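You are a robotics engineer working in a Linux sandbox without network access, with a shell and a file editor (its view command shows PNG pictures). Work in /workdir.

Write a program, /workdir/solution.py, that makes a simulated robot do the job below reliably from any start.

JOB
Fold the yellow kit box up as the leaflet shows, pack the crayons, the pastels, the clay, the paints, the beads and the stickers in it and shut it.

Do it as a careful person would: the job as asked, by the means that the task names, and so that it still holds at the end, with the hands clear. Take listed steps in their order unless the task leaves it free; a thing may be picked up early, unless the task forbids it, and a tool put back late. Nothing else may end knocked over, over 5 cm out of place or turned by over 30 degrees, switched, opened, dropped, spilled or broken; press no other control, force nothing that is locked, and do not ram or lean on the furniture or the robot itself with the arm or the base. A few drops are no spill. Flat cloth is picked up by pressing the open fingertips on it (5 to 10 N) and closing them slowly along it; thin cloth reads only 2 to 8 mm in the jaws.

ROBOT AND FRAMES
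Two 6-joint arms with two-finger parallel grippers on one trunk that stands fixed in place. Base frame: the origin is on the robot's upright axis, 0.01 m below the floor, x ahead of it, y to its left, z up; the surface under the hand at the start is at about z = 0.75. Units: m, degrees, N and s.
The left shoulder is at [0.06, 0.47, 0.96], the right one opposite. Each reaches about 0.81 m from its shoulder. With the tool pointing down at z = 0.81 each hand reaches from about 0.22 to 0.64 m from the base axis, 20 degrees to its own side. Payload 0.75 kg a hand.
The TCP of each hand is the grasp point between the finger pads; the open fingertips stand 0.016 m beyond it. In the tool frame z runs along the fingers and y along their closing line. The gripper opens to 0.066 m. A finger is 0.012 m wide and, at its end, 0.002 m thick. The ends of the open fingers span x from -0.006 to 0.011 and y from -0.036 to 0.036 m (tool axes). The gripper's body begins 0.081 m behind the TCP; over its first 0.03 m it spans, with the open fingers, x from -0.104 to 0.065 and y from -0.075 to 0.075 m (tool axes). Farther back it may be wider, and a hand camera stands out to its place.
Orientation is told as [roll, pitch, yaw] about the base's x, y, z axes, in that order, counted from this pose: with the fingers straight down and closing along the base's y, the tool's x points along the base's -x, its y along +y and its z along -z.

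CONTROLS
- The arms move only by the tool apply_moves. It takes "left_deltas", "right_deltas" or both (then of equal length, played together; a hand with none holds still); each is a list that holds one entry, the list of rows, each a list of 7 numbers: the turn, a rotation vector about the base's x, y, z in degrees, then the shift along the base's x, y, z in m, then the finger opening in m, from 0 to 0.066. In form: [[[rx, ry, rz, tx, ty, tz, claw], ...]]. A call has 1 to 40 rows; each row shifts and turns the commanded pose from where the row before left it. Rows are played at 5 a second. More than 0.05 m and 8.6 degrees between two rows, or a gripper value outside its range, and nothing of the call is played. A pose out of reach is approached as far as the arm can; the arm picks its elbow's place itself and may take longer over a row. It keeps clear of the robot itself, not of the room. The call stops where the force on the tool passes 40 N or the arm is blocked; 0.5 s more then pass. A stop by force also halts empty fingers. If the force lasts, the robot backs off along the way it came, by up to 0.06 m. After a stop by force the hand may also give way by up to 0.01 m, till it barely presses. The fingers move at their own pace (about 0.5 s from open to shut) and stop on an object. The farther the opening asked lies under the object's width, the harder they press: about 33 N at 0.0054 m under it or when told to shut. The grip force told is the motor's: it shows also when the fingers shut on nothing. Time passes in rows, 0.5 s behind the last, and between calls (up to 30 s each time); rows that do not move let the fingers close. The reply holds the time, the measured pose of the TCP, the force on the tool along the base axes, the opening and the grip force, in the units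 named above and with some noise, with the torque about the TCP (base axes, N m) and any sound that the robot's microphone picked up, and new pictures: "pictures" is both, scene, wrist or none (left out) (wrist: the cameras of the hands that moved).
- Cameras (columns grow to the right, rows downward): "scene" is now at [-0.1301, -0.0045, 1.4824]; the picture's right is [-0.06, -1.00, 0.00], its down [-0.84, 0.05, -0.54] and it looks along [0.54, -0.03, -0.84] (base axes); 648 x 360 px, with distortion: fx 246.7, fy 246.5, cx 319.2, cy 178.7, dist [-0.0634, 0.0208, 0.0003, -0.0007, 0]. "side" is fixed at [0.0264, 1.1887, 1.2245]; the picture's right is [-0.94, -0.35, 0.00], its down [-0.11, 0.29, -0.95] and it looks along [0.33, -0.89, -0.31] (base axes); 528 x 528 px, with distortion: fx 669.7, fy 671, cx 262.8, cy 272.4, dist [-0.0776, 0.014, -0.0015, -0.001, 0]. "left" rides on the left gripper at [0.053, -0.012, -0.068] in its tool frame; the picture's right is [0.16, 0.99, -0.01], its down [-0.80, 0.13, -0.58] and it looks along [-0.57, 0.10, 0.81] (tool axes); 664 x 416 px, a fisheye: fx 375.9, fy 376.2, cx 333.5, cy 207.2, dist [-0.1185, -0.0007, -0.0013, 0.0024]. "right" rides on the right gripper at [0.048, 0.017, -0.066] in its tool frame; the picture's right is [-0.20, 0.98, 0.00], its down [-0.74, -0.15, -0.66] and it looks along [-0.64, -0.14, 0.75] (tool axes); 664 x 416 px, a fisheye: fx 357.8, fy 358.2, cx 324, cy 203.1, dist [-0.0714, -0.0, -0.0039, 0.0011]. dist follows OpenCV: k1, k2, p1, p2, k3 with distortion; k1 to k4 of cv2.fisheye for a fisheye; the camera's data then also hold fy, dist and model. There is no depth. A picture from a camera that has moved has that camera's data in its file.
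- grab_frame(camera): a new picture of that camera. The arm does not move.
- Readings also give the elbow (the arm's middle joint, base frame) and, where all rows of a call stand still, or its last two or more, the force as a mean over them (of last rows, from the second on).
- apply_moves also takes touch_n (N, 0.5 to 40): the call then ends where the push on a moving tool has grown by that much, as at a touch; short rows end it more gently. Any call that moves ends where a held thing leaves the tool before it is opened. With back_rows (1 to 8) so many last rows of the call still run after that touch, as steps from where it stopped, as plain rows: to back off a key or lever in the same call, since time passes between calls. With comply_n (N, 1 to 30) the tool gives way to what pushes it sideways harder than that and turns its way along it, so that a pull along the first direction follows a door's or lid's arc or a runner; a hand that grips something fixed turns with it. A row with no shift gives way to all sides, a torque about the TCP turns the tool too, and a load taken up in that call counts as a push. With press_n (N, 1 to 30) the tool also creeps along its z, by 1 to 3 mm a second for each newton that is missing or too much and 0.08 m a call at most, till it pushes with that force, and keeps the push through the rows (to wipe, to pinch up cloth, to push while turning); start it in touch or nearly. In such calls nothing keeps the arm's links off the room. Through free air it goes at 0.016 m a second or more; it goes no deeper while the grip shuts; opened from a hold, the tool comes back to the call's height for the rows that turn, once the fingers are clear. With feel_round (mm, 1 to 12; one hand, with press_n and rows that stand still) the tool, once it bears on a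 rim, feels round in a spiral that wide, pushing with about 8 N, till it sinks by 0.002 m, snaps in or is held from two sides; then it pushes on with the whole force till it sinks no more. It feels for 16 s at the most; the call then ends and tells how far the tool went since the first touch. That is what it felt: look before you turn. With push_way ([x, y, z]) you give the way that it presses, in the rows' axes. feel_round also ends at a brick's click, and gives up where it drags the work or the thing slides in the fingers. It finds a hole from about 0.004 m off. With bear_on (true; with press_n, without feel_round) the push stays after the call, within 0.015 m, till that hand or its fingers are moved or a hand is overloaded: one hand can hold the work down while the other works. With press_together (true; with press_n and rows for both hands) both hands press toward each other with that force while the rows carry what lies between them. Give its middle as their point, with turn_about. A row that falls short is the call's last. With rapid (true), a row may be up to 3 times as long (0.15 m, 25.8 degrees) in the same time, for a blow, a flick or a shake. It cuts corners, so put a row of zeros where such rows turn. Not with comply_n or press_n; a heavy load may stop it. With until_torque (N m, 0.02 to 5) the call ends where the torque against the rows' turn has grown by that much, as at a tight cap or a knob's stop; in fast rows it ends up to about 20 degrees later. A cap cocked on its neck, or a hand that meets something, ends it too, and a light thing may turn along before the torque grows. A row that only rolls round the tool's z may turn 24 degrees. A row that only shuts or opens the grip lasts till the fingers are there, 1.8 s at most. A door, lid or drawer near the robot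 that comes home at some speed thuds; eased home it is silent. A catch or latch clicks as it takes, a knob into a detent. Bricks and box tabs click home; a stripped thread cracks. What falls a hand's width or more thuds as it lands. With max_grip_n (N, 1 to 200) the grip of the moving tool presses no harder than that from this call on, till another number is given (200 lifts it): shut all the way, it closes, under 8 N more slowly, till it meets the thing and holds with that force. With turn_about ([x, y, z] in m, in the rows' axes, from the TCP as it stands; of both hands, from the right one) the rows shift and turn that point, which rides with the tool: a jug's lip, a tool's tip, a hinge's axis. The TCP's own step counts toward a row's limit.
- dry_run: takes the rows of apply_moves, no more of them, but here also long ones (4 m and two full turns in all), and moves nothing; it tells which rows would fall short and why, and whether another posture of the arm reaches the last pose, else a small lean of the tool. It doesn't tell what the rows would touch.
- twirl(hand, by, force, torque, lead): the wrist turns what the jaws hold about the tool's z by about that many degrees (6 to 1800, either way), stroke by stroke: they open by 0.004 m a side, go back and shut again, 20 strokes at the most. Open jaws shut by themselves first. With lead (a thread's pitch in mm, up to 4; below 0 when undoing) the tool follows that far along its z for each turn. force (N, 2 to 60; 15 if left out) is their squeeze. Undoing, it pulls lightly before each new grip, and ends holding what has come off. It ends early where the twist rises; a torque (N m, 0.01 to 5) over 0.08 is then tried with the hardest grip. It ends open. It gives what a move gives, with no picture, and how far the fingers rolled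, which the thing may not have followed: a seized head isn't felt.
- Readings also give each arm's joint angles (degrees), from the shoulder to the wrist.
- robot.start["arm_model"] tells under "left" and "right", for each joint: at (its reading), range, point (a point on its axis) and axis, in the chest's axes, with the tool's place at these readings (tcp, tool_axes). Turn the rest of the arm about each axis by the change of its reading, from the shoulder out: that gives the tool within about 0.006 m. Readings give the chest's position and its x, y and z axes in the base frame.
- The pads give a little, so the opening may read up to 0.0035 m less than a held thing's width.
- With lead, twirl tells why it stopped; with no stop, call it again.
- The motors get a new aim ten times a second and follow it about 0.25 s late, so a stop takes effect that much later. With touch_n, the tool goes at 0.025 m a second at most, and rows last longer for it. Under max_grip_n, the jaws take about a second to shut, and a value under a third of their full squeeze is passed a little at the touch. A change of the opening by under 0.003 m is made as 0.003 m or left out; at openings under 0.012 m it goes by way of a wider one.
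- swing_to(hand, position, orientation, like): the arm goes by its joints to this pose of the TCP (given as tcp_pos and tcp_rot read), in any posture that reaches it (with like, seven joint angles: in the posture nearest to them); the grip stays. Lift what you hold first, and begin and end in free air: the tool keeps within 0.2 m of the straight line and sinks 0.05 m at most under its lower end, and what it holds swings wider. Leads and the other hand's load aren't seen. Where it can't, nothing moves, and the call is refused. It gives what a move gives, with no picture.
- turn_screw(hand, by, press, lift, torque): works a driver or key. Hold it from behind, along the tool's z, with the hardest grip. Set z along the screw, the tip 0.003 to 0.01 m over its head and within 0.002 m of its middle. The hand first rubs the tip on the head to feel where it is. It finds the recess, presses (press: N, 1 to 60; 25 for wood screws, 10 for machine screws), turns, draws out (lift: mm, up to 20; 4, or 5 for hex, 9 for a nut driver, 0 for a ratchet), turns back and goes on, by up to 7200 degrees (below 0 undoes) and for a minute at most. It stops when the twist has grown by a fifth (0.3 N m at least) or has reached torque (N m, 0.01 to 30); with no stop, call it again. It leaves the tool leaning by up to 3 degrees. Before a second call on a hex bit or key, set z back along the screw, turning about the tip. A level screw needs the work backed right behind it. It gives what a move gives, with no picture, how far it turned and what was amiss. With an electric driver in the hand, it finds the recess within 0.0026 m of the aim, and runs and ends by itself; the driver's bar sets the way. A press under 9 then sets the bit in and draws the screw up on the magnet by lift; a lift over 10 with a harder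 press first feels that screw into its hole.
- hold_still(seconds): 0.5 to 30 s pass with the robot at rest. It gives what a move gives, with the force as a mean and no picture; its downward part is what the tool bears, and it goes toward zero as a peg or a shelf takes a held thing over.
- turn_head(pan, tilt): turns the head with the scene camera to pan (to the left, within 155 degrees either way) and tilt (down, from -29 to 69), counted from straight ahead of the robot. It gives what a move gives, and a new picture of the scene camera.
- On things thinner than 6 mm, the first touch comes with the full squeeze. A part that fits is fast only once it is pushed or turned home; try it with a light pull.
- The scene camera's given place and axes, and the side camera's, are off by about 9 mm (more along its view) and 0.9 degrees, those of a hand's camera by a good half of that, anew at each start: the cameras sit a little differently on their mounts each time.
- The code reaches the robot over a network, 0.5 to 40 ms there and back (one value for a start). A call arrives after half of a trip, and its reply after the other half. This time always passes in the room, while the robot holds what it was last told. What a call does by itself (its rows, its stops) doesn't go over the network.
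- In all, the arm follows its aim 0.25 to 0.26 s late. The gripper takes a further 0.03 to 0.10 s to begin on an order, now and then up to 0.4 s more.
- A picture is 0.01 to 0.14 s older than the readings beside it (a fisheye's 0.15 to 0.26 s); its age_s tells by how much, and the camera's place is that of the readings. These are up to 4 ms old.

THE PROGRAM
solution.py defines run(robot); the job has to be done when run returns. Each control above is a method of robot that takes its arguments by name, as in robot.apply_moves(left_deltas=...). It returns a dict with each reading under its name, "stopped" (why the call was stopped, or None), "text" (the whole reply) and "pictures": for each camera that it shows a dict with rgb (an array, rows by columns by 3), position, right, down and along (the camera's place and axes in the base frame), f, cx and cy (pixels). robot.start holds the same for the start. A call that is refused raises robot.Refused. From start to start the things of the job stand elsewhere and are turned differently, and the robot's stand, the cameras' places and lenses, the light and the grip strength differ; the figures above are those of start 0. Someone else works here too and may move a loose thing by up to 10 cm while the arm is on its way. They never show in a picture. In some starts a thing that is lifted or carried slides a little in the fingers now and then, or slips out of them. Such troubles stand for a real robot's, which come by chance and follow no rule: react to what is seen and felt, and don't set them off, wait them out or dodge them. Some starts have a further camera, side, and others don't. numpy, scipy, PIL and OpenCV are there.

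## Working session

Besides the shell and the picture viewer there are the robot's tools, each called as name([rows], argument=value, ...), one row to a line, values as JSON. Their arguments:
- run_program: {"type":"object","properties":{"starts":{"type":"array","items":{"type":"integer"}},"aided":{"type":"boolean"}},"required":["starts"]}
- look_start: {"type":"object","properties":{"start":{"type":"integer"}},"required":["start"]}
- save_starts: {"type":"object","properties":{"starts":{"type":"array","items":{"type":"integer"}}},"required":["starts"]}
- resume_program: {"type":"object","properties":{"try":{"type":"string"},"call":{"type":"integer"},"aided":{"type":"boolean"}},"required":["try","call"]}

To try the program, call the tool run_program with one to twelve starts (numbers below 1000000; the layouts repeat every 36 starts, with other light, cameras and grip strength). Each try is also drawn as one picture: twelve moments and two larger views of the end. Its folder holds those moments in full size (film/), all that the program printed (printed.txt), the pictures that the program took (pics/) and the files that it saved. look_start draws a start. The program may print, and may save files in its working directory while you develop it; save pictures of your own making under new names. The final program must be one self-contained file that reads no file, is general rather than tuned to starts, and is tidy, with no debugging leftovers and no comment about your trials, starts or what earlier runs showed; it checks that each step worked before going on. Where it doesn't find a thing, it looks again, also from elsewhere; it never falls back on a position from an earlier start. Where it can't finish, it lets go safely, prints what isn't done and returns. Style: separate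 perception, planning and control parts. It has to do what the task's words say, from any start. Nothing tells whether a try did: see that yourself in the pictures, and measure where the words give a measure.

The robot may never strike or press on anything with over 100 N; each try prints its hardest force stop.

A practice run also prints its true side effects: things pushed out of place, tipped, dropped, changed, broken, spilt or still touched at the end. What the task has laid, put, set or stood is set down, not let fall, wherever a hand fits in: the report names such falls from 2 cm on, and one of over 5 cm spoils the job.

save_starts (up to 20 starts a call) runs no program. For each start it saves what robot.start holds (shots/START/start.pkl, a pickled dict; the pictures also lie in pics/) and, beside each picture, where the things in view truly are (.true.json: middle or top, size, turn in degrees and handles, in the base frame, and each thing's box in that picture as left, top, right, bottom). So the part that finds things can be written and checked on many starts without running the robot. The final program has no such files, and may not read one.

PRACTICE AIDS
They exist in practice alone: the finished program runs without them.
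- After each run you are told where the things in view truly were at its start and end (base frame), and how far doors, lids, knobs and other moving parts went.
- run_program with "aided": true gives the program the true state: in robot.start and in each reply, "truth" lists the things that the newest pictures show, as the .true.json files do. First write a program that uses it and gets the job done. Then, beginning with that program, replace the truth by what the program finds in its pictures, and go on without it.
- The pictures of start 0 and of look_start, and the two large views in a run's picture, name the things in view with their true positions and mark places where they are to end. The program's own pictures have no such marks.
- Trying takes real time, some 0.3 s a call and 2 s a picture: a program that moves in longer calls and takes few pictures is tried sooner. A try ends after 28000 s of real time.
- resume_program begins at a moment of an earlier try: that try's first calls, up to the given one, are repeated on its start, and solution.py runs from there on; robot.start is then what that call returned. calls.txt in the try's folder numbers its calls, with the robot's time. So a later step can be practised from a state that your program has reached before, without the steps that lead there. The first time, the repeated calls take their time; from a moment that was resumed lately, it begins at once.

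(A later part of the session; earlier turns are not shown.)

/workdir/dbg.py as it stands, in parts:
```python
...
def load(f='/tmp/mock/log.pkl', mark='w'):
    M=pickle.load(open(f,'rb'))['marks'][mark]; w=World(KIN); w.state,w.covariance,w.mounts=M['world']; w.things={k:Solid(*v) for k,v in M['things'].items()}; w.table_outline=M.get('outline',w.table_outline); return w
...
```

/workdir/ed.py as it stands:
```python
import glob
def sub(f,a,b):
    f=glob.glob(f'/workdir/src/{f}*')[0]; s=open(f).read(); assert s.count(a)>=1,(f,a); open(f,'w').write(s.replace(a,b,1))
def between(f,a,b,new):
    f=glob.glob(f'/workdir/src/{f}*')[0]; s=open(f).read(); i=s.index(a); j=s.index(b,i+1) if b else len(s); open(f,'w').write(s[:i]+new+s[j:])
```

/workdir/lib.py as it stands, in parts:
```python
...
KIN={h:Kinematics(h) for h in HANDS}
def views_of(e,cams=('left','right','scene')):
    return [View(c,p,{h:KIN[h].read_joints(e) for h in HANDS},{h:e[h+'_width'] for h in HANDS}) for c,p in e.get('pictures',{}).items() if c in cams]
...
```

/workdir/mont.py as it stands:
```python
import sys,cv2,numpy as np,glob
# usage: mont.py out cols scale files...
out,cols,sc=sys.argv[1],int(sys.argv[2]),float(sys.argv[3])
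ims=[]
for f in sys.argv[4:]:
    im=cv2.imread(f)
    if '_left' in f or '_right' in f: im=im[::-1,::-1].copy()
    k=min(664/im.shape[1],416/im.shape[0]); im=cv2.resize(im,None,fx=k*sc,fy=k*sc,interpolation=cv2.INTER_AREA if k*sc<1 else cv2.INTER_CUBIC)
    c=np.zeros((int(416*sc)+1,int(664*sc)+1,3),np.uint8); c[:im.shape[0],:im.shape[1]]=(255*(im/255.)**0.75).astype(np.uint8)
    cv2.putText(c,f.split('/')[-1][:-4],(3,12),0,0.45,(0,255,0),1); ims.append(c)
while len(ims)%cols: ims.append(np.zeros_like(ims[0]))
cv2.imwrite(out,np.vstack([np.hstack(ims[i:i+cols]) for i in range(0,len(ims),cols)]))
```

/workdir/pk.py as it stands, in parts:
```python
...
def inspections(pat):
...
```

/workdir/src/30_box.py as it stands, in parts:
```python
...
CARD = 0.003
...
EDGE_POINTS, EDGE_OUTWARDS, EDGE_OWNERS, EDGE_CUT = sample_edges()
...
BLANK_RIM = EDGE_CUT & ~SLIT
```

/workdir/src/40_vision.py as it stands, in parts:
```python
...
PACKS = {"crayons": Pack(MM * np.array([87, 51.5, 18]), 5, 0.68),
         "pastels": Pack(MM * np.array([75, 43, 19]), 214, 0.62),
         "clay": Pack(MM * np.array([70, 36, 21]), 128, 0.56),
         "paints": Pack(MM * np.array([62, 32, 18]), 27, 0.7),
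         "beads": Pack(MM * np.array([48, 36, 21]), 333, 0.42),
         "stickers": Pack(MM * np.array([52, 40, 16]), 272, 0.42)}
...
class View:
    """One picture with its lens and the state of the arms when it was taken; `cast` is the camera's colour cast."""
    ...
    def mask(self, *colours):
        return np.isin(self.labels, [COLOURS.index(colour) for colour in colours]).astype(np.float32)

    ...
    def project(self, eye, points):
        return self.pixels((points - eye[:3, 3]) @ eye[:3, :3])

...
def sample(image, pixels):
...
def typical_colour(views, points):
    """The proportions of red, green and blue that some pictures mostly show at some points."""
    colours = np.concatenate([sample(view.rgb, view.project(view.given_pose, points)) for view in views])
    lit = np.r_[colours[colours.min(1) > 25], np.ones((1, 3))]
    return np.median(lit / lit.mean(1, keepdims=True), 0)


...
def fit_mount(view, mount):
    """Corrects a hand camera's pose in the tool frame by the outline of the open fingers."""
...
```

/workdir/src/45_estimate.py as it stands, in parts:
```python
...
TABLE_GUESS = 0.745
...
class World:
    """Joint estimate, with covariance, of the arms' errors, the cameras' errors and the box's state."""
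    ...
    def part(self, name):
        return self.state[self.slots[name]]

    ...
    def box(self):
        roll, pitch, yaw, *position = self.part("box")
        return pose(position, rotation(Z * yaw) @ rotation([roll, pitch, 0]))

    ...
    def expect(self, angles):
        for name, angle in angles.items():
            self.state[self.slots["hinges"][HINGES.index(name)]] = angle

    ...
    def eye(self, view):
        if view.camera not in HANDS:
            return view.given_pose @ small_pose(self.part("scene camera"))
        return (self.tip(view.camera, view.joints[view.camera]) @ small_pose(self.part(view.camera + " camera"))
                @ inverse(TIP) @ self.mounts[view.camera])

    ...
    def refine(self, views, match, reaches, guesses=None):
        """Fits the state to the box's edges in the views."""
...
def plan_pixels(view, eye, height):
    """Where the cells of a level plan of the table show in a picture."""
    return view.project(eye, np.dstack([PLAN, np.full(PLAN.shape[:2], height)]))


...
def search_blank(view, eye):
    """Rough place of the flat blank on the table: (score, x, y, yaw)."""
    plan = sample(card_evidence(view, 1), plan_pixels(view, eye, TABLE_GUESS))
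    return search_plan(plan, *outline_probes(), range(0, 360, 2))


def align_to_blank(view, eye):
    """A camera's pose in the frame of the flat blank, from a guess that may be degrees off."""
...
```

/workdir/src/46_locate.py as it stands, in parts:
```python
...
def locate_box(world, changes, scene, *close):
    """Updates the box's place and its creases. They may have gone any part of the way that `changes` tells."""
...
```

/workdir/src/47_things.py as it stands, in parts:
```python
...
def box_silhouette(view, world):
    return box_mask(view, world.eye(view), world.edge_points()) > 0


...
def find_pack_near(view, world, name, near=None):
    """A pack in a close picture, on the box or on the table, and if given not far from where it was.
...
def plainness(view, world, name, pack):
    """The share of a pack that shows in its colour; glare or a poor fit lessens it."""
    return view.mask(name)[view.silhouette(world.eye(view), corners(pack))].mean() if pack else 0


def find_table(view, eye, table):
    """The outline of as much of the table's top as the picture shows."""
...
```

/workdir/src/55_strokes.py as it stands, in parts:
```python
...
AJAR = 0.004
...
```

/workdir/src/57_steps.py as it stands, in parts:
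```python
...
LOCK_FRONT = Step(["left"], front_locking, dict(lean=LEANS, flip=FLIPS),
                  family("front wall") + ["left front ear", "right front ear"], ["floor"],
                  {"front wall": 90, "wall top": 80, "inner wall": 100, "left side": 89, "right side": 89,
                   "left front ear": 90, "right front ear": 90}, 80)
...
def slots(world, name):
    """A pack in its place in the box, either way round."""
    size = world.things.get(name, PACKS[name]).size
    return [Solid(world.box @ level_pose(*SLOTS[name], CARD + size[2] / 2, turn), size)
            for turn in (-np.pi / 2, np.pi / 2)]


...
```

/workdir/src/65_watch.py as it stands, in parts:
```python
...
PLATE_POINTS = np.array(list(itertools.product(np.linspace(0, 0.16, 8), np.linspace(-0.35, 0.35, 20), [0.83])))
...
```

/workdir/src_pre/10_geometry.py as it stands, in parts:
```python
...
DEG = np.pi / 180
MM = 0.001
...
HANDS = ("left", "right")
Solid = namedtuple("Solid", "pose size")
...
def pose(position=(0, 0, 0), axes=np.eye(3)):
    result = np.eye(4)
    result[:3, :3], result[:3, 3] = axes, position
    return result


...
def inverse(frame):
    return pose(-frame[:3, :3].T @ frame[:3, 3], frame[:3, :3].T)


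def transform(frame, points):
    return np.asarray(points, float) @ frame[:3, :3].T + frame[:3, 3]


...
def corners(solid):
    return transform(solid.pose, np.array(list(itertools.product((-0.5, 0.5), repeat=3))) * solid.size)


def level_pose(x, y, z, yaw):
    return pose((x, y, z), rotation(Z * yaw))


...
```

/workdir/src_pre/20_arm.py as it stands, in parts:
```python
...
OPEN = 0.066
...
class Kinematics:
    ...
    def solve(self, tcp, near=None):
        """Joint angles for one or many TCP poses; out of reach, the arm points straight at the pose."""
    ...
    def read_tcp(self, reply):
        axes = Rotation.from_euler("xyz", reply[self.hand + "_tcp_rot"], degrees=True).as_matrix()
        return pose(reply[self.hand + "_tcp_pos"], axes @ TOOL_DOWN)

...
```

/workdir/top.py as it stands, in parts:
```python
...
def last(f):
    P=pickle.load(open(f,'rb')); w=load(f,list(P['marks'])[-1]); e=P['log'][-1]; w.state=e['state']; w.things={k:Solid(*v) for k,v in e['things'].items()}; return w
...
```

```bash
cd /workdir && cat > un.py <<'EOF'
# rebuild the world of an unaided try from its pictures (needs save_starts)
from lib import *
def rebuild(run):
    d=glob.glob(f'/workdir/runs/{run}')[0]; S=pickle.load(open(f"/workdir/shots/{d.split('start')[1]}/start.pkl",'rb')); w=World(KIN); given={}
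    for v in views_of(S,HANDS):
        given[v.camera]=inverse(KIN[v.camera].read_tcp(S))@v.given_pose; w.mounts[v.camera]=fit_mount(v,given[v.camera])
    def view(n,width=OPEN):
        f=glob.glob(f'{d}/pics/{n:03d}_*.png')[0]; c=f[:-4].split('_')[-1]; p={k:np.array(x) if isinstance(x,list) else x for k,x in json.load(open(f[:-3]+'json')).items()}; p['rgb']=cv2.imread(f)[...,::-1]
        v=View(c,p,{},{c:width},w.casts.get(c,1))
        if c in HANDS: v.joints[c]=KIN[c].solve(v.given_pose@inverse(given[c]))
        return v
    N=sorted(int(os.path.basename(f)[:3]) for f in glob.glob(d+'/pics/*.png')); N=[n for n in N if n>2][:16]
    w.casts['scene']=typical_colour([view(N[0])],PLATE_POINTS); scene=view(N[1]); _,x,y,yaw=search_blank(scene,scene.given_pose)
    w.state[w.slots['box']]=0,0,yaw,x,y,TABLE_GUESS
    table=transform(w.box,(EDGE_POINTS+.05*EDGE_OUTWARDS)[BLANK_RIM]); table=table[sample(scene.mask('table'),scene.project(scene.given_pose,table))>.9]
    for h,ns in zip(HANDS,(N[2:9],N[9:])): w.casts[h]=typical_colour([view(n) for n in ns],table)/typical_colour([scene],table)
    V=[scene]+[view(n) for n in N[2:]]
    w.refine(V,match_outline,(4,4,4,8,5,3,3),[align_to_blank(v,inverse(w.box)@w.eye(v)) for v in V]); w.table_outline=find_table(scene,w.eye(scene),w.table)
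    return w,view
def folded(w,view,ns,x,y,yaw):
    w.locked=list(LOCK_FRONT.outcome); A={**LOCK_FRONT.outcome,'left back ear':88,'right back ear':88,'left lid wing':100,'right lid wing':100,'lid flap':60}
    w.expect({k:v*DEG for k,v in A.items()}); w.state[w.slots['box'][2:5]]=yaw*DEG,x,y
    locate_box(w,{},*[view(n,AJAR) for n in ns]); print('box',w.part('box')[3:5],w.part('box')[2]/DEG)
def tellp(w,p):
    if not p: return None
    c=transform(inverse(w.box),corners(p))/MM; return c.mean(0)[:2].round(),c.min(0)[:2].round(),c.max(0)[:2].round(),(p.size[:2]/MM).round()
if __name__=='__main__':
    out=[]
    for run,steps in (('080_start1008',[((709,711,712),(.39,.07,165),[(715,'crayons')]),((888,890,891),(.47,.035,157),[(894,'crayons')])]),('080_start1017',[((436,438,439),(.36,0,-162),[(554,'paints')]),((570,572,573),(.36,0,-162),[(572,'paints'),(573,'paints'),(577,'paints'),(580,'paints'),(583,'paints')])])):
        w,view=rebuild(run)
        for ns,g,cases in steps:
            folded(w,view,ns,*g)
            for n,name in cases:
                v=view(n,AJAR if n in ns else OPEN); laid=slots(w,name)[0]; p=find_pack_near(v,w,name,None if n in ns else laid)
                print(run,n,name,tellp(w,p),'plain %.2f laid %.2f'%(plainness(v,w,name,p),plainness(v,w,name,laid)))
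                out.append((run,n,(v.camera,v.lens,v.joints,v.widths,w.casts[v.camera]),w.state.copy(),w.mounts,w.table_outline,name))
    pickle.dump(out,open('/tmp/un.pkl','wb'))
EOF
python3 un.py
```

```text
box [0.4055 0.0574] 161.22379207724663
080_start1008 715 crayons (array([-56., -23.]), array([-84., -68.]), array([-28.,  22.]), array([87., 52.])) plain 0.89 laid 0.71
box [0.4765 0.0352] 156.430810124148
080_start1008 894 crayons (array([-51., -22.]), array([-79., -67.]), array([-24.,  23.]), array([88., 52.])) plain 0.88 laid 0.78
box [ 0.3661 -0.0022] -163.14925705115982
080_start1017 554 paints (array([ 61., -42.]), array([ 36., -80.]), array([87., -5.]), array([68., 33.])) plain 0.69 laid 0.83
box [ 0.3569 -0.002 ] -161.92808073455205
080_start1017 572 paints None plain 0.00 laid 0.05
080_start1017 573 paints (array([ -73., -104.]), array([-101., -125.]), array([-44., -83.]), array([53., 34.])) plain 0.71 laid 0.00
080_start1017 577 paints None plain 0.00 laid 0.64
080_start1017 580 paints (array([ 57., -37.]), array([ 36., -71.]), array([79., -3.]), array([63., 24.])) plain 0.60 laid 0.51
080_start1017 583 paints (array([ 52., -27.]), array([ 30., -59.]), array([74.,  5.]), array([58., 30.])) plain 0.58 laid 0.46
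```

```bash
cd /workdir && cat > pk4.py <<'EOF'
from pk import *
import collections
E=collections.defaultdict(list)
for run,n,v,w,name,near,T in inspections(sys.argv[1]):
    if not T or np.abs(transform(inverse(w.box),T[0])[:2]).max()>.09: continue
    p=find_pack_near(v,w,name,near); laid=slots(w,name)[0]
    sh=lambda d:laid._replace(pose=w.box@pose(d)@inverse(w.box)@pose(T[0]*[1,1,0]-laid.pose[:3,3]*[1,1,0])@laid.pose)
    E[name].append([plainness(v,w,name,x) for x in (p,near,sh((0,.012,0)),sh((0,.025,0)),sh((.012,0,0)),sh((.025,0,0)))])
for k,a in E.items():
    a=np.array(a); print(k,len(a)); print(np.percentile(np.c_[a,a[:,1]/a[:,0]],[0,5,50,95,100],axis=0))
EOF
python3 pk4.py '07[7-9]*' 2>&1 | grep -v Warn
```

```text
  return view.mask(name)[view.silhouette(world.eye(view), corners(pack))].mean() if pack else 0
  ret = ret.dtype.type(ret / rcount)
  a=np.array(a); print(k,len(a)); print(np.percentile(np.c_[a,a[:,1]/a[:,0]],[0,5,50,95,100],axis=0))
  a=np.array(a); print(k,len(a)); print(np.percentile(np.c_[a,a[:,1]/a[:,0]],[0,5,50,95,100],axis=0))
  diff_b_a = subtract(b, a)
crayons 73
[[0.6502 0.6669 0.606  0.5038 0.52   0.356  0.8452]
 [0.7252 0.6974 0.6196 0.5312 0.5603 0.3804 0.8922]
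 [0.8391 0.7953 0.7104 0.6042 0.6494 0.4575 0.9552]
 [0.9125 0.8948 0.8078 0.7026 0.7615 0.5406 1.0114]
 [0.9291 0.9114 0.8564 0.7547 0.7819 0.5578 1.1461]]
paints 71
[[0.     0.        nan    nan    nan    nan    nan]
 [0.     0.0679    nan    nan    nan    nan    nan]
 [0.9294 0.8673    nan    nan    nan    nan    nan]
 [0.9699 0.9555    nan    nan    nan    nan    nan]
 [0.9742 0.9658    nan    nan    nan    nan    nan]]
beads 70
[[0.     0.4728 0.3894 0.3323 0.2957 0.1276 0.758 ]
 [0.6584 0.6043 0.539  0.3626 0.3758 0.1663 0.8232]
 [0.9136 0.8305 0.6709 0.4449 0.6234 0.3203 0.9214]
 [0.9355 0.9132 0.7333 0.5029 0.7329 0.4154 1.0062]
 [0.9394 0.9419 0.7427 0.5276 0.7362 0.4292    nan]]
pastels 69
[[0.643  0.5303 0.4364 0.345  0.4057 0.2414 0.7434]
 [0.6836 0.5937 0.4919 0.3924 0.4515 0.2593 0.8113]
 [0.8063 0.7236 0.6424 0.5077 0.5791 0.3387 0.8986]
 [0.914  0.851  0.7479 0.6093 0.6687 0.4101 0.9726]
 [0.9328 0.9337 0.8118 0.6638 0.6913 0.4348 1.0009]]
clay 69
[[0.6486 0.3482 0.4933 0.362  0.4015 0.1888 0.4137]
 [0.8346 0.669  0.6213 0.4788 0.5353 0.2448 0.7604]
 [0.8934 0.8    0.7114 0.5632 0.6164 0.3214 0.9093]
 [0.9306 0.8957 0.7912 0.6341 0.6807 0.3729 1.0016]
 [0.947  0.9279 0.805  0.6466 0.6879 0.4016 1.0137]]
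stickers 68
[[0.8212 0.6777 0.5806 0.3993 0.5414 0.2744 0.7636]
 [0.8705 0.723  0.6048 0.4112 0.5741 0.2904 0.7887]
 [0.9189 0.8215 0.678  0.4806 0.6512 0.3548 0.9039]
 [0.9367 0.9111 0.7466 0.5329 0.7298 0.4412 0.9943]
 [0.9403 0.9277 0.7562 0.5464 0.7609 0.4625 1.0097]]
```

```bash
cd /workdir && cat > t1.py <<'EOF'
from un import *
w,view=rebuild('080_start1008')
for ns,g,cases in [((604,606,607),(.40,.10,178),(511,540,570,600,610)),((634,636,637),(.40,.10,170),(636,637)),((651,653,654),(.40,.06,162),(653,654,682,707))]:
    folded(w,view,ns,*g)
    for n in cases:
        v=view(n,AJAR if n in ns else OPEN)
        for name in ('crayons','clay'):
            p=find_pack_near(v,w,name,slots(w,name)[0]); print(n,name,tellp(w,p),'plain %.2f'%plainness(v,w,name,p))
EOF
python3 t1.py 2>&1 | grep -v -i warn; P=runs/080_start1008/pics; python3 mont.py /tmp/a.png 3 0.7 $P/462_scene.png $P/485_scene.png $P/570_left.png $P/600_left.png $P/610_left.png $P/629_left.png
```

```text
box [0.3919 0.0543] 177.60355995855633
511 crayons (array([-51., -28.]), array([-78., -71.]), array([-25.,  15.]), array([86., 51.])) plain 0.88
511 clay None plain 0.00
540 crayons (array([-49., -30.]), array([-73., -72.]), array([-25.,  13.]), array([85., 48.])) plain 0.82
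540 clay None plain 0.00
570 crayons (array([-50., -28.]), array([-76., -71.]), array([-25.,  15.]), array([86., 51.])) plain 0.86
570 clay (array([  8., -28.]), array([-10., -65.]), array([27.,  8.]), array([72., 36.])) plain 0.86
600 crayons None plain 0.00
600 clay (array([  2., -30.]), array([-18., -67.]), array([22.,  7.]), array([72., 36.])) plain 0.90
610 crayons (array([-47., -29.]), array([-73., -72.]), array([-21.,  15.]), array([86., 51.])) plain 0.88
610 clay (array([  2., -30.]), array([-18., -67.]), array([22.,  7.]), array([72., 34.])) plain 0.88
box [0.4935 0.056 ] 139.0380319766763
636 crayons (array([-47., -28.]), array([-73., -71.]), array([-21.,  16.]), array([87., 51.])) plain 0.92
636 clay (array([ -1., -29.]), array([-21., -66.]), array([18.,  8.]), array([71., 29.])) plain 0.82
637 crayons (array([-46., -36.]), array([-72., -78.]), array([-19.,   6.]), array([84., 52.])) plain 0.93
637 clay (array([  4., -40.]), array([-15., -70.]), array([ 24., -10.]), array([59., 37.])) plain 0.91
box [0.4015 0.0594] 161.15377841430168
653 crayons (array([-57., -24.]), array([-85., -69.]), array([-28.,  22.]), array([87., 52.])) plain 0.90
653 clay (array([ -5., -28.]), array([-23., -64.]), array([14.,  8.]), array([72., 36.])) plain 0.88
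654 crayons (array([-57., -32.]), array([-87., -77.]), array([-28.,  13.]), array([87., 54.])) plain 0.93
654 clay (array([ -4., -41.]), array([-24., -71.]), array([ 15., -12.]), array([59., 38.])) plain 0.86
682 crayons (array([-61., -22.]), array([-90., -68.]), array([-32.,  23.]), array([87., 51.])) plain 0.77
682 clay None plain 0.00
707 crayons (array([-60., -22.]), array([-85., -66.]), array([-34.,  22.]), array([87., 49.])) plain 0.85
707 clay (array([ -8., -27.]), array([-28., -63.]), array([11.,  9.]), array([71., 37.])) plain 0.90
```

View /tmp/a.png

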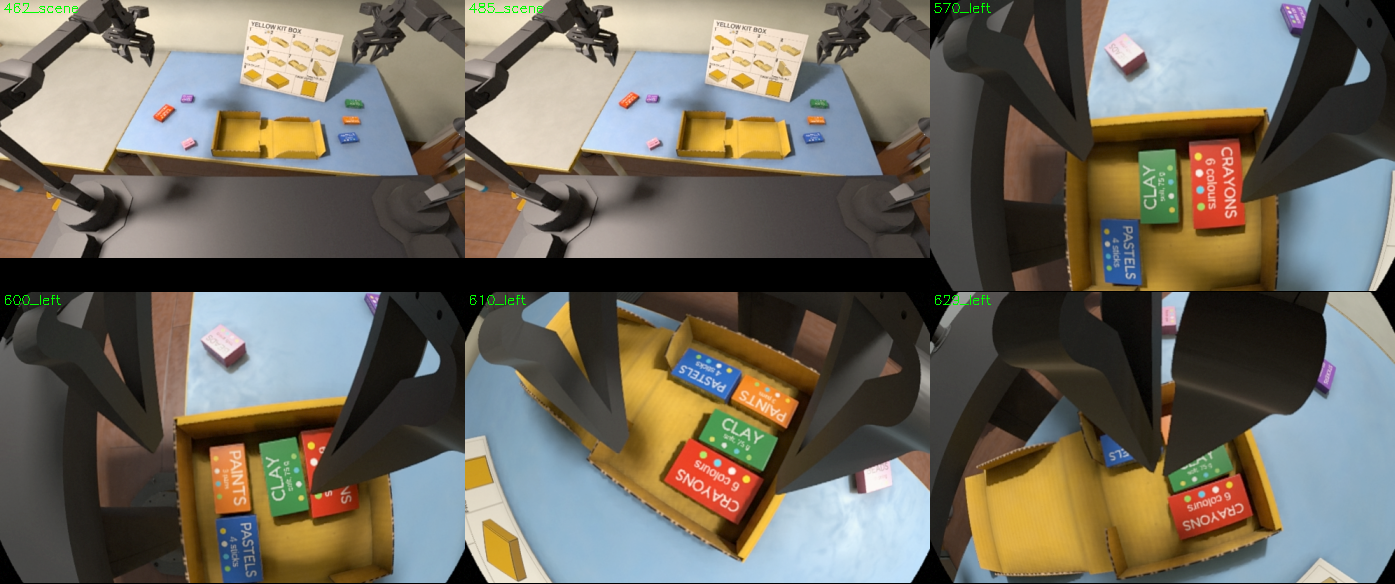

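```bash
cd /workdir && cat sv.py | head -30; cat > pk5.py <<'EOF'
# collects hand views of the open box with the true place of the paints
from sv import *
out=[]
for d in sorted(glob.glob('/workdir/runs/07[0-9]*')):
    if not os.path.exists(d+'/log.pkl'): continue
    P=pickle.load(open(d+'/log.pkl','rb')); L=P['log']; M=P['marks']
    if 'w' not in M or 'p' not in M or not M['p'].get('casts'): continue
    files=[f for f in sorted(glob.glob(d+'/pics/*.png'),key=lambda f:int(os.path.basename(f).split('_')[0])) if '/000_' not in f and 'side' not in f]
    E=[e for e in L[1:] if e['pictures']]; last=None
    for e,f in zip(E,files[-len(E):]):
        T=[t for t in e.get('truth',()) if t['name']=='paints']; last=T[0] if T else last
        c=f[:-4].split('_')[-1]
        if not M['w']['n']<e['n']<=M['p']['n'] or c=='scene': continue
        w=World(KIN); w.state=[x for x in L if x['n']>=e['n'] and not x['pictures']][0]['state'] if 'inspect' not in e else e['state']
        if 'inspect' in e and np.abs(transform(inverse(w.box),e['inspect'][1][0][:3,3])[:2]).max()>.09: continue
        if 'inspect' not in e and e['servo'][c]['w']>.02: continue
        out.append(dict(f=f,c=c,p=e['pictures'][c],q={c:e['servo'][c]['q']},wd={c:e['servo'][c]['w']},cast=M['p']['casts'][c],state=w.state,mounts=e['mounts'],outline=M['p']['outline'],true=transform(M['p']['offset'],last['centre']),yaw=last['yaw'],kind=e['inspect'][0] if 'inspect' in e else 'survey'))
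pickle.dump(out,open('/tmp/pv.pkl','wb')); import collections; print(collections.Counter(o['kind'] for o in out))
EOF
python3 pk5.py
```

```text
# survey cases from logs
from lib import *
def cases(pat):
    for d in sorted(glob.glob(f'/workdir/runs/{pat}')):
        P=pickle.load(open(d+'/log.pkl','rb')); L=P['log']
        files=[f for f in sorted(glob.glob(d+'/pics/*.png'),key=lambda f:int(os.path.basename(f).split('_')[0])) if '/000_' not in f and 'side' not in f]
        E=[e for e in L[1:] if e['pictures']]; files=files[-len(E):]
        M=next(iter(P['marks'].values()),None)
        for k,e in enumerate(E):
            if 'survey' in e and 'true' in e and M:
                j=k
                while 'scene' not in E[j]['pictures']: j-=1
                yield dict(run=os.path.basename(d),n=e['n'],E=E[j:k+1],files=files[j:k+1],outline=M['outline'],survey=e['survey'],true=e['true'],mounts=e['mounts'])
def view_of(e,f):
    c=[c for c in e['pictures'] if c!='side'][0]; assert c in f
    return View(c,dict(e['pictures'][c],rgb=cv2.imread(f)[...,::-1]),{h:e['servo'][h]['q'] for h in HANDS},{h:e['servo'][h]['w'] for h in HANDS},casts_of(f).get(c,1))
def setup(c):
    w=World(KIN); s0,expected,before,busy,locked=c['survey']; w.state=s0.copy(); w.mounts=c['mounts']; w.table_outline=c['outline']; w.locked=locked
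    return w,[view_of(e,f) for e,f in zip(c['E'],c['files'])]
def solve(c,w,V):
    _,expected,before,busy,_=c['survey']
    expected={n:a*DEG for n,a in (expected or {}).items()}; changes={n:a-before[n] for n,a in expected.items() if before}
    w.expect(expected); st=w.state.copy(); locate_box(w,changes,V[0]); w.state=st; return locate_box(w,changes,*V)
def overlay(w,v,points=True):
    im=np.ascontiguousarray(v.lens['rgb'][...,::-1])
    if points:
        for p in v.project(w.eye(v),w.edge_points()): cv2.circle(im,tuple(np.round(p).astype(int)),1,(0,0,255),-1)
    return cv2.copyMakeBorder(im,0,416-im.shape[0],0,664-im.shape[1],0)
def short(n): return ''.join(x[0] for x in n.split())
if __name__=='__main__':
Counter({'survey': 378, 'clay': 125, 'crayons': 120, 'paints': 116, 'pastels': 115, 'beads': 113, 'stickers': 113})
```

```bash
cd /workdir && cp /tmp/pv.pkl /tmp/un.pkl . && cat > pv.py <<'EOF'
from lib import *
import warnings; warnings.simplefilter('ignore')
PV=pickle.load(open('/workdir/pv.pkl','rb'))
def load(o):
    w=World(KIN); w.state=o['state'].copy(); w.mounts=o['mounts']; w.table_outline=o['outline']
    return View(o['c'],dict(o['p'],rgb=cv2.imread(o['f'])[...,::-1]),o['q'],o['wd'],o['cast']),w
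def unaided():
    for run,n,va,state,mounts,outline,name in pickle.load(open('/workdir/un.pkl','rb')):
        w=World(KIN); w.state=state; w.mounts=mounts; w.table_outline=outline; yield n,View(*va),w
EOF
cat > t1.py <<'EOF'
from pv import *
def lettering(v):
    paleness=v.rgb[...,2]/(v.rgb[...,0]+15)
    k=np.ones((11,11))
    warm=cv2.blur(v.mask('paints'),(21,21))
    return (cv2.morphologyEx(paleness,cv2.MORPH_TOPHAT,k)>0.1)&(cv2.morphologyEx(np.log(v.rgb[...,1]+15),cv2.MORPH_TOPHAT,k)>0.06)&(warm>0.4)
ims=[]
rs=np.random.RandomState(1)
for v,w in [x[1:] for x in unaided() if x[0] in (715,554,573,577)]+[load(PV[i]) for i in rs.choice(len(PV),5)]:
    im=np.ascontiguousarray((255*(v.lens['rgb'][...,::-1]/255.)**.75).astype(np.uint8)); m=v.mask('paints')>0
    im[m]=im[m]*.6+np.array([0,0,100]); im[lettering(v)]=(255,255,0); ims.append(cv2.resize(im,None,fx=.7,fy=.7,interpolation=cv2.INTER_AREA))
cv2.imwrite('/tmp/a.png',np.vstack([np.hstack(ims[i:i+3]) for i in (0,3,6)]))
EOF
python3 t1.py
```

```text
(no output)
```

View /tmp/a.png

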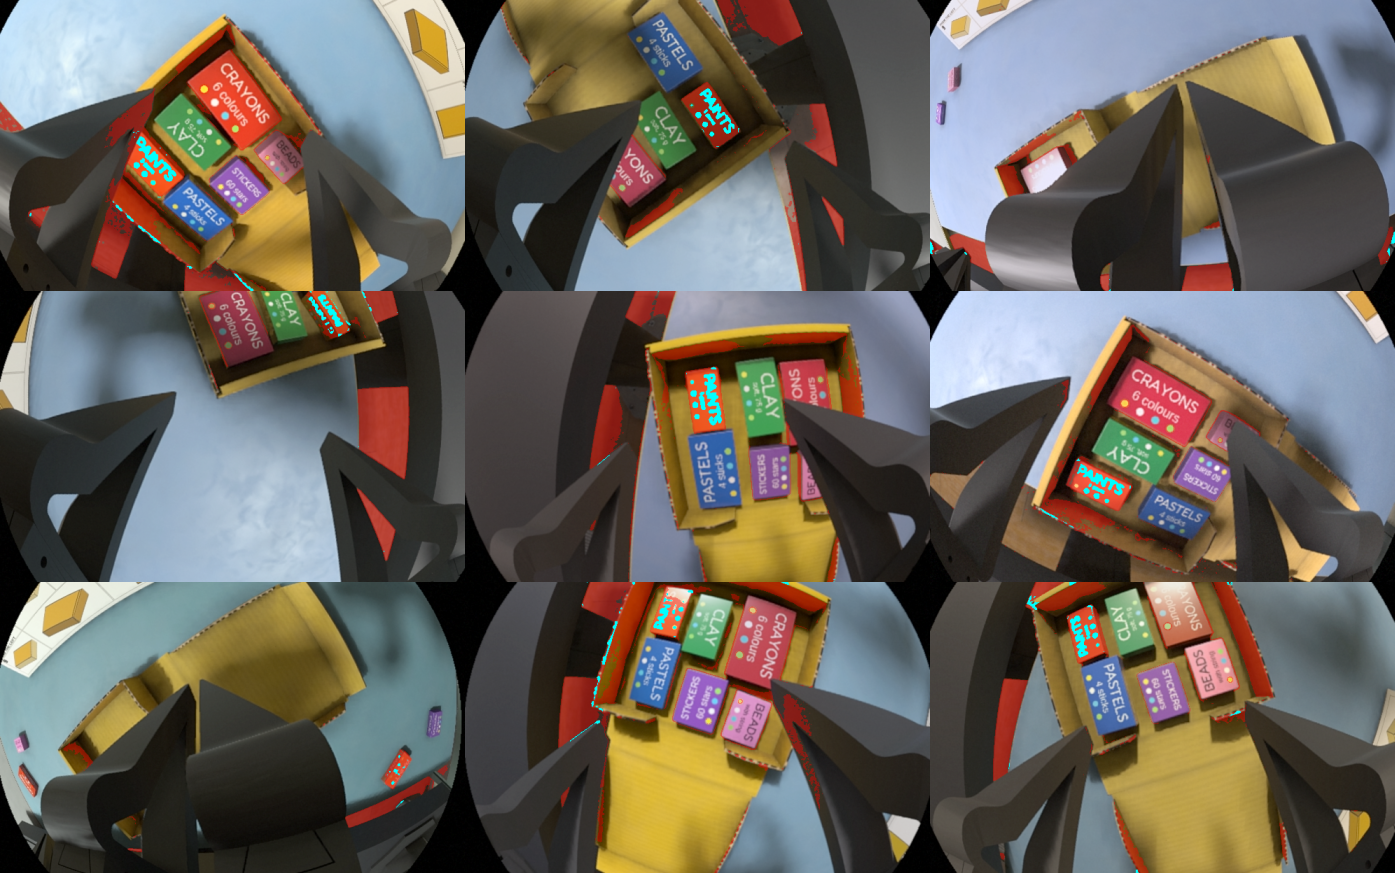

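```bash
cd /workdir && cat > pv2.py <<'EOF'
from pv import *
from multiprocessing import Pool
def one(i):
    o=PV[i]; v,w=load(o); inbox=np.abs(transform(inverse(w.box),o['true'])[:2]).max()<.09
    if o['kind'] not in ('survey','paints') and inbox and i%4: return None
    w.things={}; p=find_pack_near(v,w,'paints',None if o['kind']=='survey' else slots(w,'paints')[0])
    if p and p.pose[2,3]<w.table+.0105: p=None
    T=Solid(level_pose(*o['true'][:2],w.table+CARD+.009,o['yaw']*DEG),PACKS['paints'].size)
    return i,o['kind'],inbox,p and cdist(corners(p),corners(T)).min(1).max()/MM,plainness(v,w,'paints',p)
with Pool(2) as P: Rr=[r for r in P.map(one,range(len(PV)),8) if r]
for kind in ('survey','paints','other'):
  for inbox in (0,1):
    a=[r for r in Rr if (r[1] if r[1] in ('survey','paints') else 'other')==kind and r[2]==inbox]; e=np.array([r[3] for r in a if r[3]])
    print(kind,'in box' if inbox else 'not in',len(a),'found',len(e),'phantom',(e>30).sum(),'8-30',((e>8)&(e<=30)).sum(),'median %.1f'%np.median(e),[(r[0],round(r[3] or -1),round(float(r[4]),2)) for r in a if (r[3] or 0)>(8 if kind=='paints' else 30) or kind=='paints' and not r[3]][:14])
for n,v,w in unaided():
    p=find_pack_near(v,w,'paints',None if n in (572,573) else slots(w,'paints')[0])
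    if p: c=transform(inverse(w.box),corners(p))/MM; print(n,c.mean(0)[:2].round(),c.min(0)[:2].round(),c.max(0)[:2].round(),'%.2f'%plainness(v,w,'paints',p))
EOF
time python3 pv2.py
python3 - <<'EOF'
from ed import sub
sub('40','''    @cached_property
    def backdrop(self):''','''    @cached_property
    def lettering(self):
        """Mask of fine, pale marks on orange; they tell the paints from card that lies in the shade."""
        red, green, blue = cv2.split(self.rgb)
        paler, brighter = (cv2.morphologyEx(image, cv2.MORPH_TOPHAT, np.ones((11, 11)))
                           for image in (blue / (red + 15), np.log(green + 15)))
        return np.float32((paler > 0.1) & (brighter > 0.06) & (cv2.blur(self.mask("paints"), (21, 21)) > 0.4))

    @cached_property
    def backdrop(self):''')
sub('47','''    bare = sample(view.mask("table"), pixels) + on_card
''','''    bare = sample(view.mask("table"), pixels) + on_card
    printed = 1
    if on_card and name == "paints":
        lettering = sample(cv2.blur(view.lettering, (5, 5)), plan_pixels(view, eye, ground + size[2]))
        printed = np.minimum(cv2.blur(lettering, (7, 7)) / 0.12, 1)
''')
sub('47','scores = contrast * np.minimum(','scores = contrast * printed * np.minimum(')
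sub('47','''    eye, box, value = world.eye(view), box_silhouette(view, world), view.rgb.max(2)''','''    eye, box = world.eye(view), box_silhouette(view, world)''')
sub('47','''    shaded_card = box.any() and (view.mask("paints") > 0) & (value < 0.7 * np.median(value[box]))
''','''    card = view.mask("card", *{"paints"} - {name}) > 0
''')
sub('47','allowed & box & ~shaded_card','allowed & box & ~card')
EOF
time python3 pv2.py
```

```text
survey not in 188 found 7 phantom 7 8-30 0 median 376.7 [(157, 472, 0.87), (410, 334, 0.67), (473, 224, 0.36), (488, 453, 0.51), (953, 377, 0.75), (958, 429, 0.77), (1008, 281, 0.4)]
survey in box 190 found 35 phantom 14 8-30 10 median 17.2 [(106, 55, 0.67), (217, 51, 0.66), (264, 146, 0.65), (267, 146, 0.64), (270, 146, 0.61), (334, 44, 0.47), (352, 143, 0.74), (357, 146, 0.7), (665, 159, 0.71), (708, 49, 0.37), (848, 33, 0.74), (913, 144, 0.64), (944, 31, 0.63), (963, 122, 0.85)]
paints not in 0 found 0 phantom 0 8-30 0 median nan []
paints in box 116 found 105 phantom 0 8-30 6 median 3.4 [(6, -1, 0.0), (13, -1, 0.0), (18, -1, 0.0), (81, -1, 0.0), (95, 8, 0.81), (137, -1, 0.0), (144, 9, 0.78), (370, 17, 0.68), (403, 8, 0.94), (431, -1, 0.0), (439, -1, 0.0), (532, 21, 0.64), (658, -1, 0.0), (669, -1, 0.0)]
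other not in 163 found 2 phantom 2 8-30 0 median 347.0 [(862, 362, 0.38), (874, 332, 0.68)]
other in box 112 found 66 phantom 0 8-30 11 median 5.6 []
715 [ 52. -30.] [ 35. -61.] [69.  1.] 0.92
894 [ 60. -28.] [ 43. -62.] [77.  6.] 0.92
554 [ 61. -42.] [ 36. -80.] [87. -5.] 0.69
573 [ -73. -104.] [-101. -125.] [-44. -83.] 0.71
580 [ 57. -37.] [ 36. -71.] [79. -3.] 0.60
583 [ 52. -27.] [ 30. -59.] [74.  5.] 0.58
survey not in 188 found 1 phantom 1 8-30 0 median 425.4 [(194, 425, 0.54)]
survey in box 190 found 39 phantom 13 8-30 14 median 15.3 [(8, 38, 0.51), (14, 42, 0.53), (16, 31, 0.54), (106, 50, 0.68), (217, 47, 0.67), (256, 62, 0.67), (300, 49, 0.63), (480, 43, 0.63), (540, 32, 0.67), (561, 44, 0.55), (830, 74, 0.79), (848, 34, 0.71), (944, 31, 0.6)]
paints not in 0 found 0 phantom 0 8-30 0 median nan []
paints in box 116 found 105 phantom 0 8-30 5 median 3.1 [(6, -1, 0.0), (13, -1, 0.0), (18, -1, 0.0), (81, 13, 0.71), (137, -1, 0.0), (144, -1, 0.0), (370, 15, 0.66), (431, -1, 0.0), (439, -1, 0.0), (491, 12, 0.77), (532, 20, 0.63), (550, 9, 0.83), (658, -1, 0.0), (669, -1, 0.0)]
other not in 163 found 5 phantom 5 8-30 0 median 464.3 [(149, 422, 0.73), (195, 464, 0.7), (505, 582, 0.96), (704, 464, 0.94), (752, 626, 0.47)]
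other in box 112 found 74 phantom 6 8-30 11 median 5.5 [(208, 65, 0.67), (232, 56, 0.92), (364, 65, 0.76), (796, 35, 0.74), (812, 49, 0.41), (816, 62, 0.5)]
715 [ 51. -32.] [ 33. -64.] [69.  1.] 0.91
894 [ 60. -28.] [ 43. -62.] [78.  6.] 0.92
real	2m54.553s
user	5m22.012s
sys	0m7.830s

real	2m44.102s
user	5m9.291s
sys	0m7.629s
```

```bash
cd /workdir && cat > pv3.py <<'EOF'
from pv import *
ims=[]; U={f'u{n}':(v,w,n not in (572,573)) for n,v,w in unaided()}
for a in sys.argv[1:]:
    v,w,near=U[a] if a in U else (*load(PV[int(a)]),PV[int(a)]['kind']!='survey'); s=slots(w,'paints')[0]
    p=find_pack_near(v,w,'paints',near and s or None)
    im=np.ascontiguousarray((255*(v.lens['rgb'][...,::-1]/255.)**.75).astype(np.uint8)); raw=im.copy(); m=v.mask('paints')>0
    im[m]=im[m]*.6+np.array([0,0,100]); im[v.lettering>0]=(255,255,0)
    if p:
        for q in v.project(w.eye(v),corners(p)): cv2.circle(im,tuple(np.round(q).astype(int)),3,(0,255,0),-1)
    c=v.project(w.eye(v),(p or s).pose[:3,3]); t=np.vstack([cv2.getRectSubPix(x,(220,190),tuple(map(float,c))) for x in (raw,im)]); cv2.putText(t,a,(3,14),0,.5,(0,255,0),1); ims.append(t)
while len(ims)%6: ims.append(ims[0]*0)
cv2.imwrite('/tmp/a.png',np.vstack([np.hstack(ims[i:i+6]) for i in range(0,len(ims),6)]))
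EOF
python3 pv3.py u554 u580 6 18 137 144 431 658 81 370 491 532 208 232 364 830 256 505
```

```text
(no output)
```

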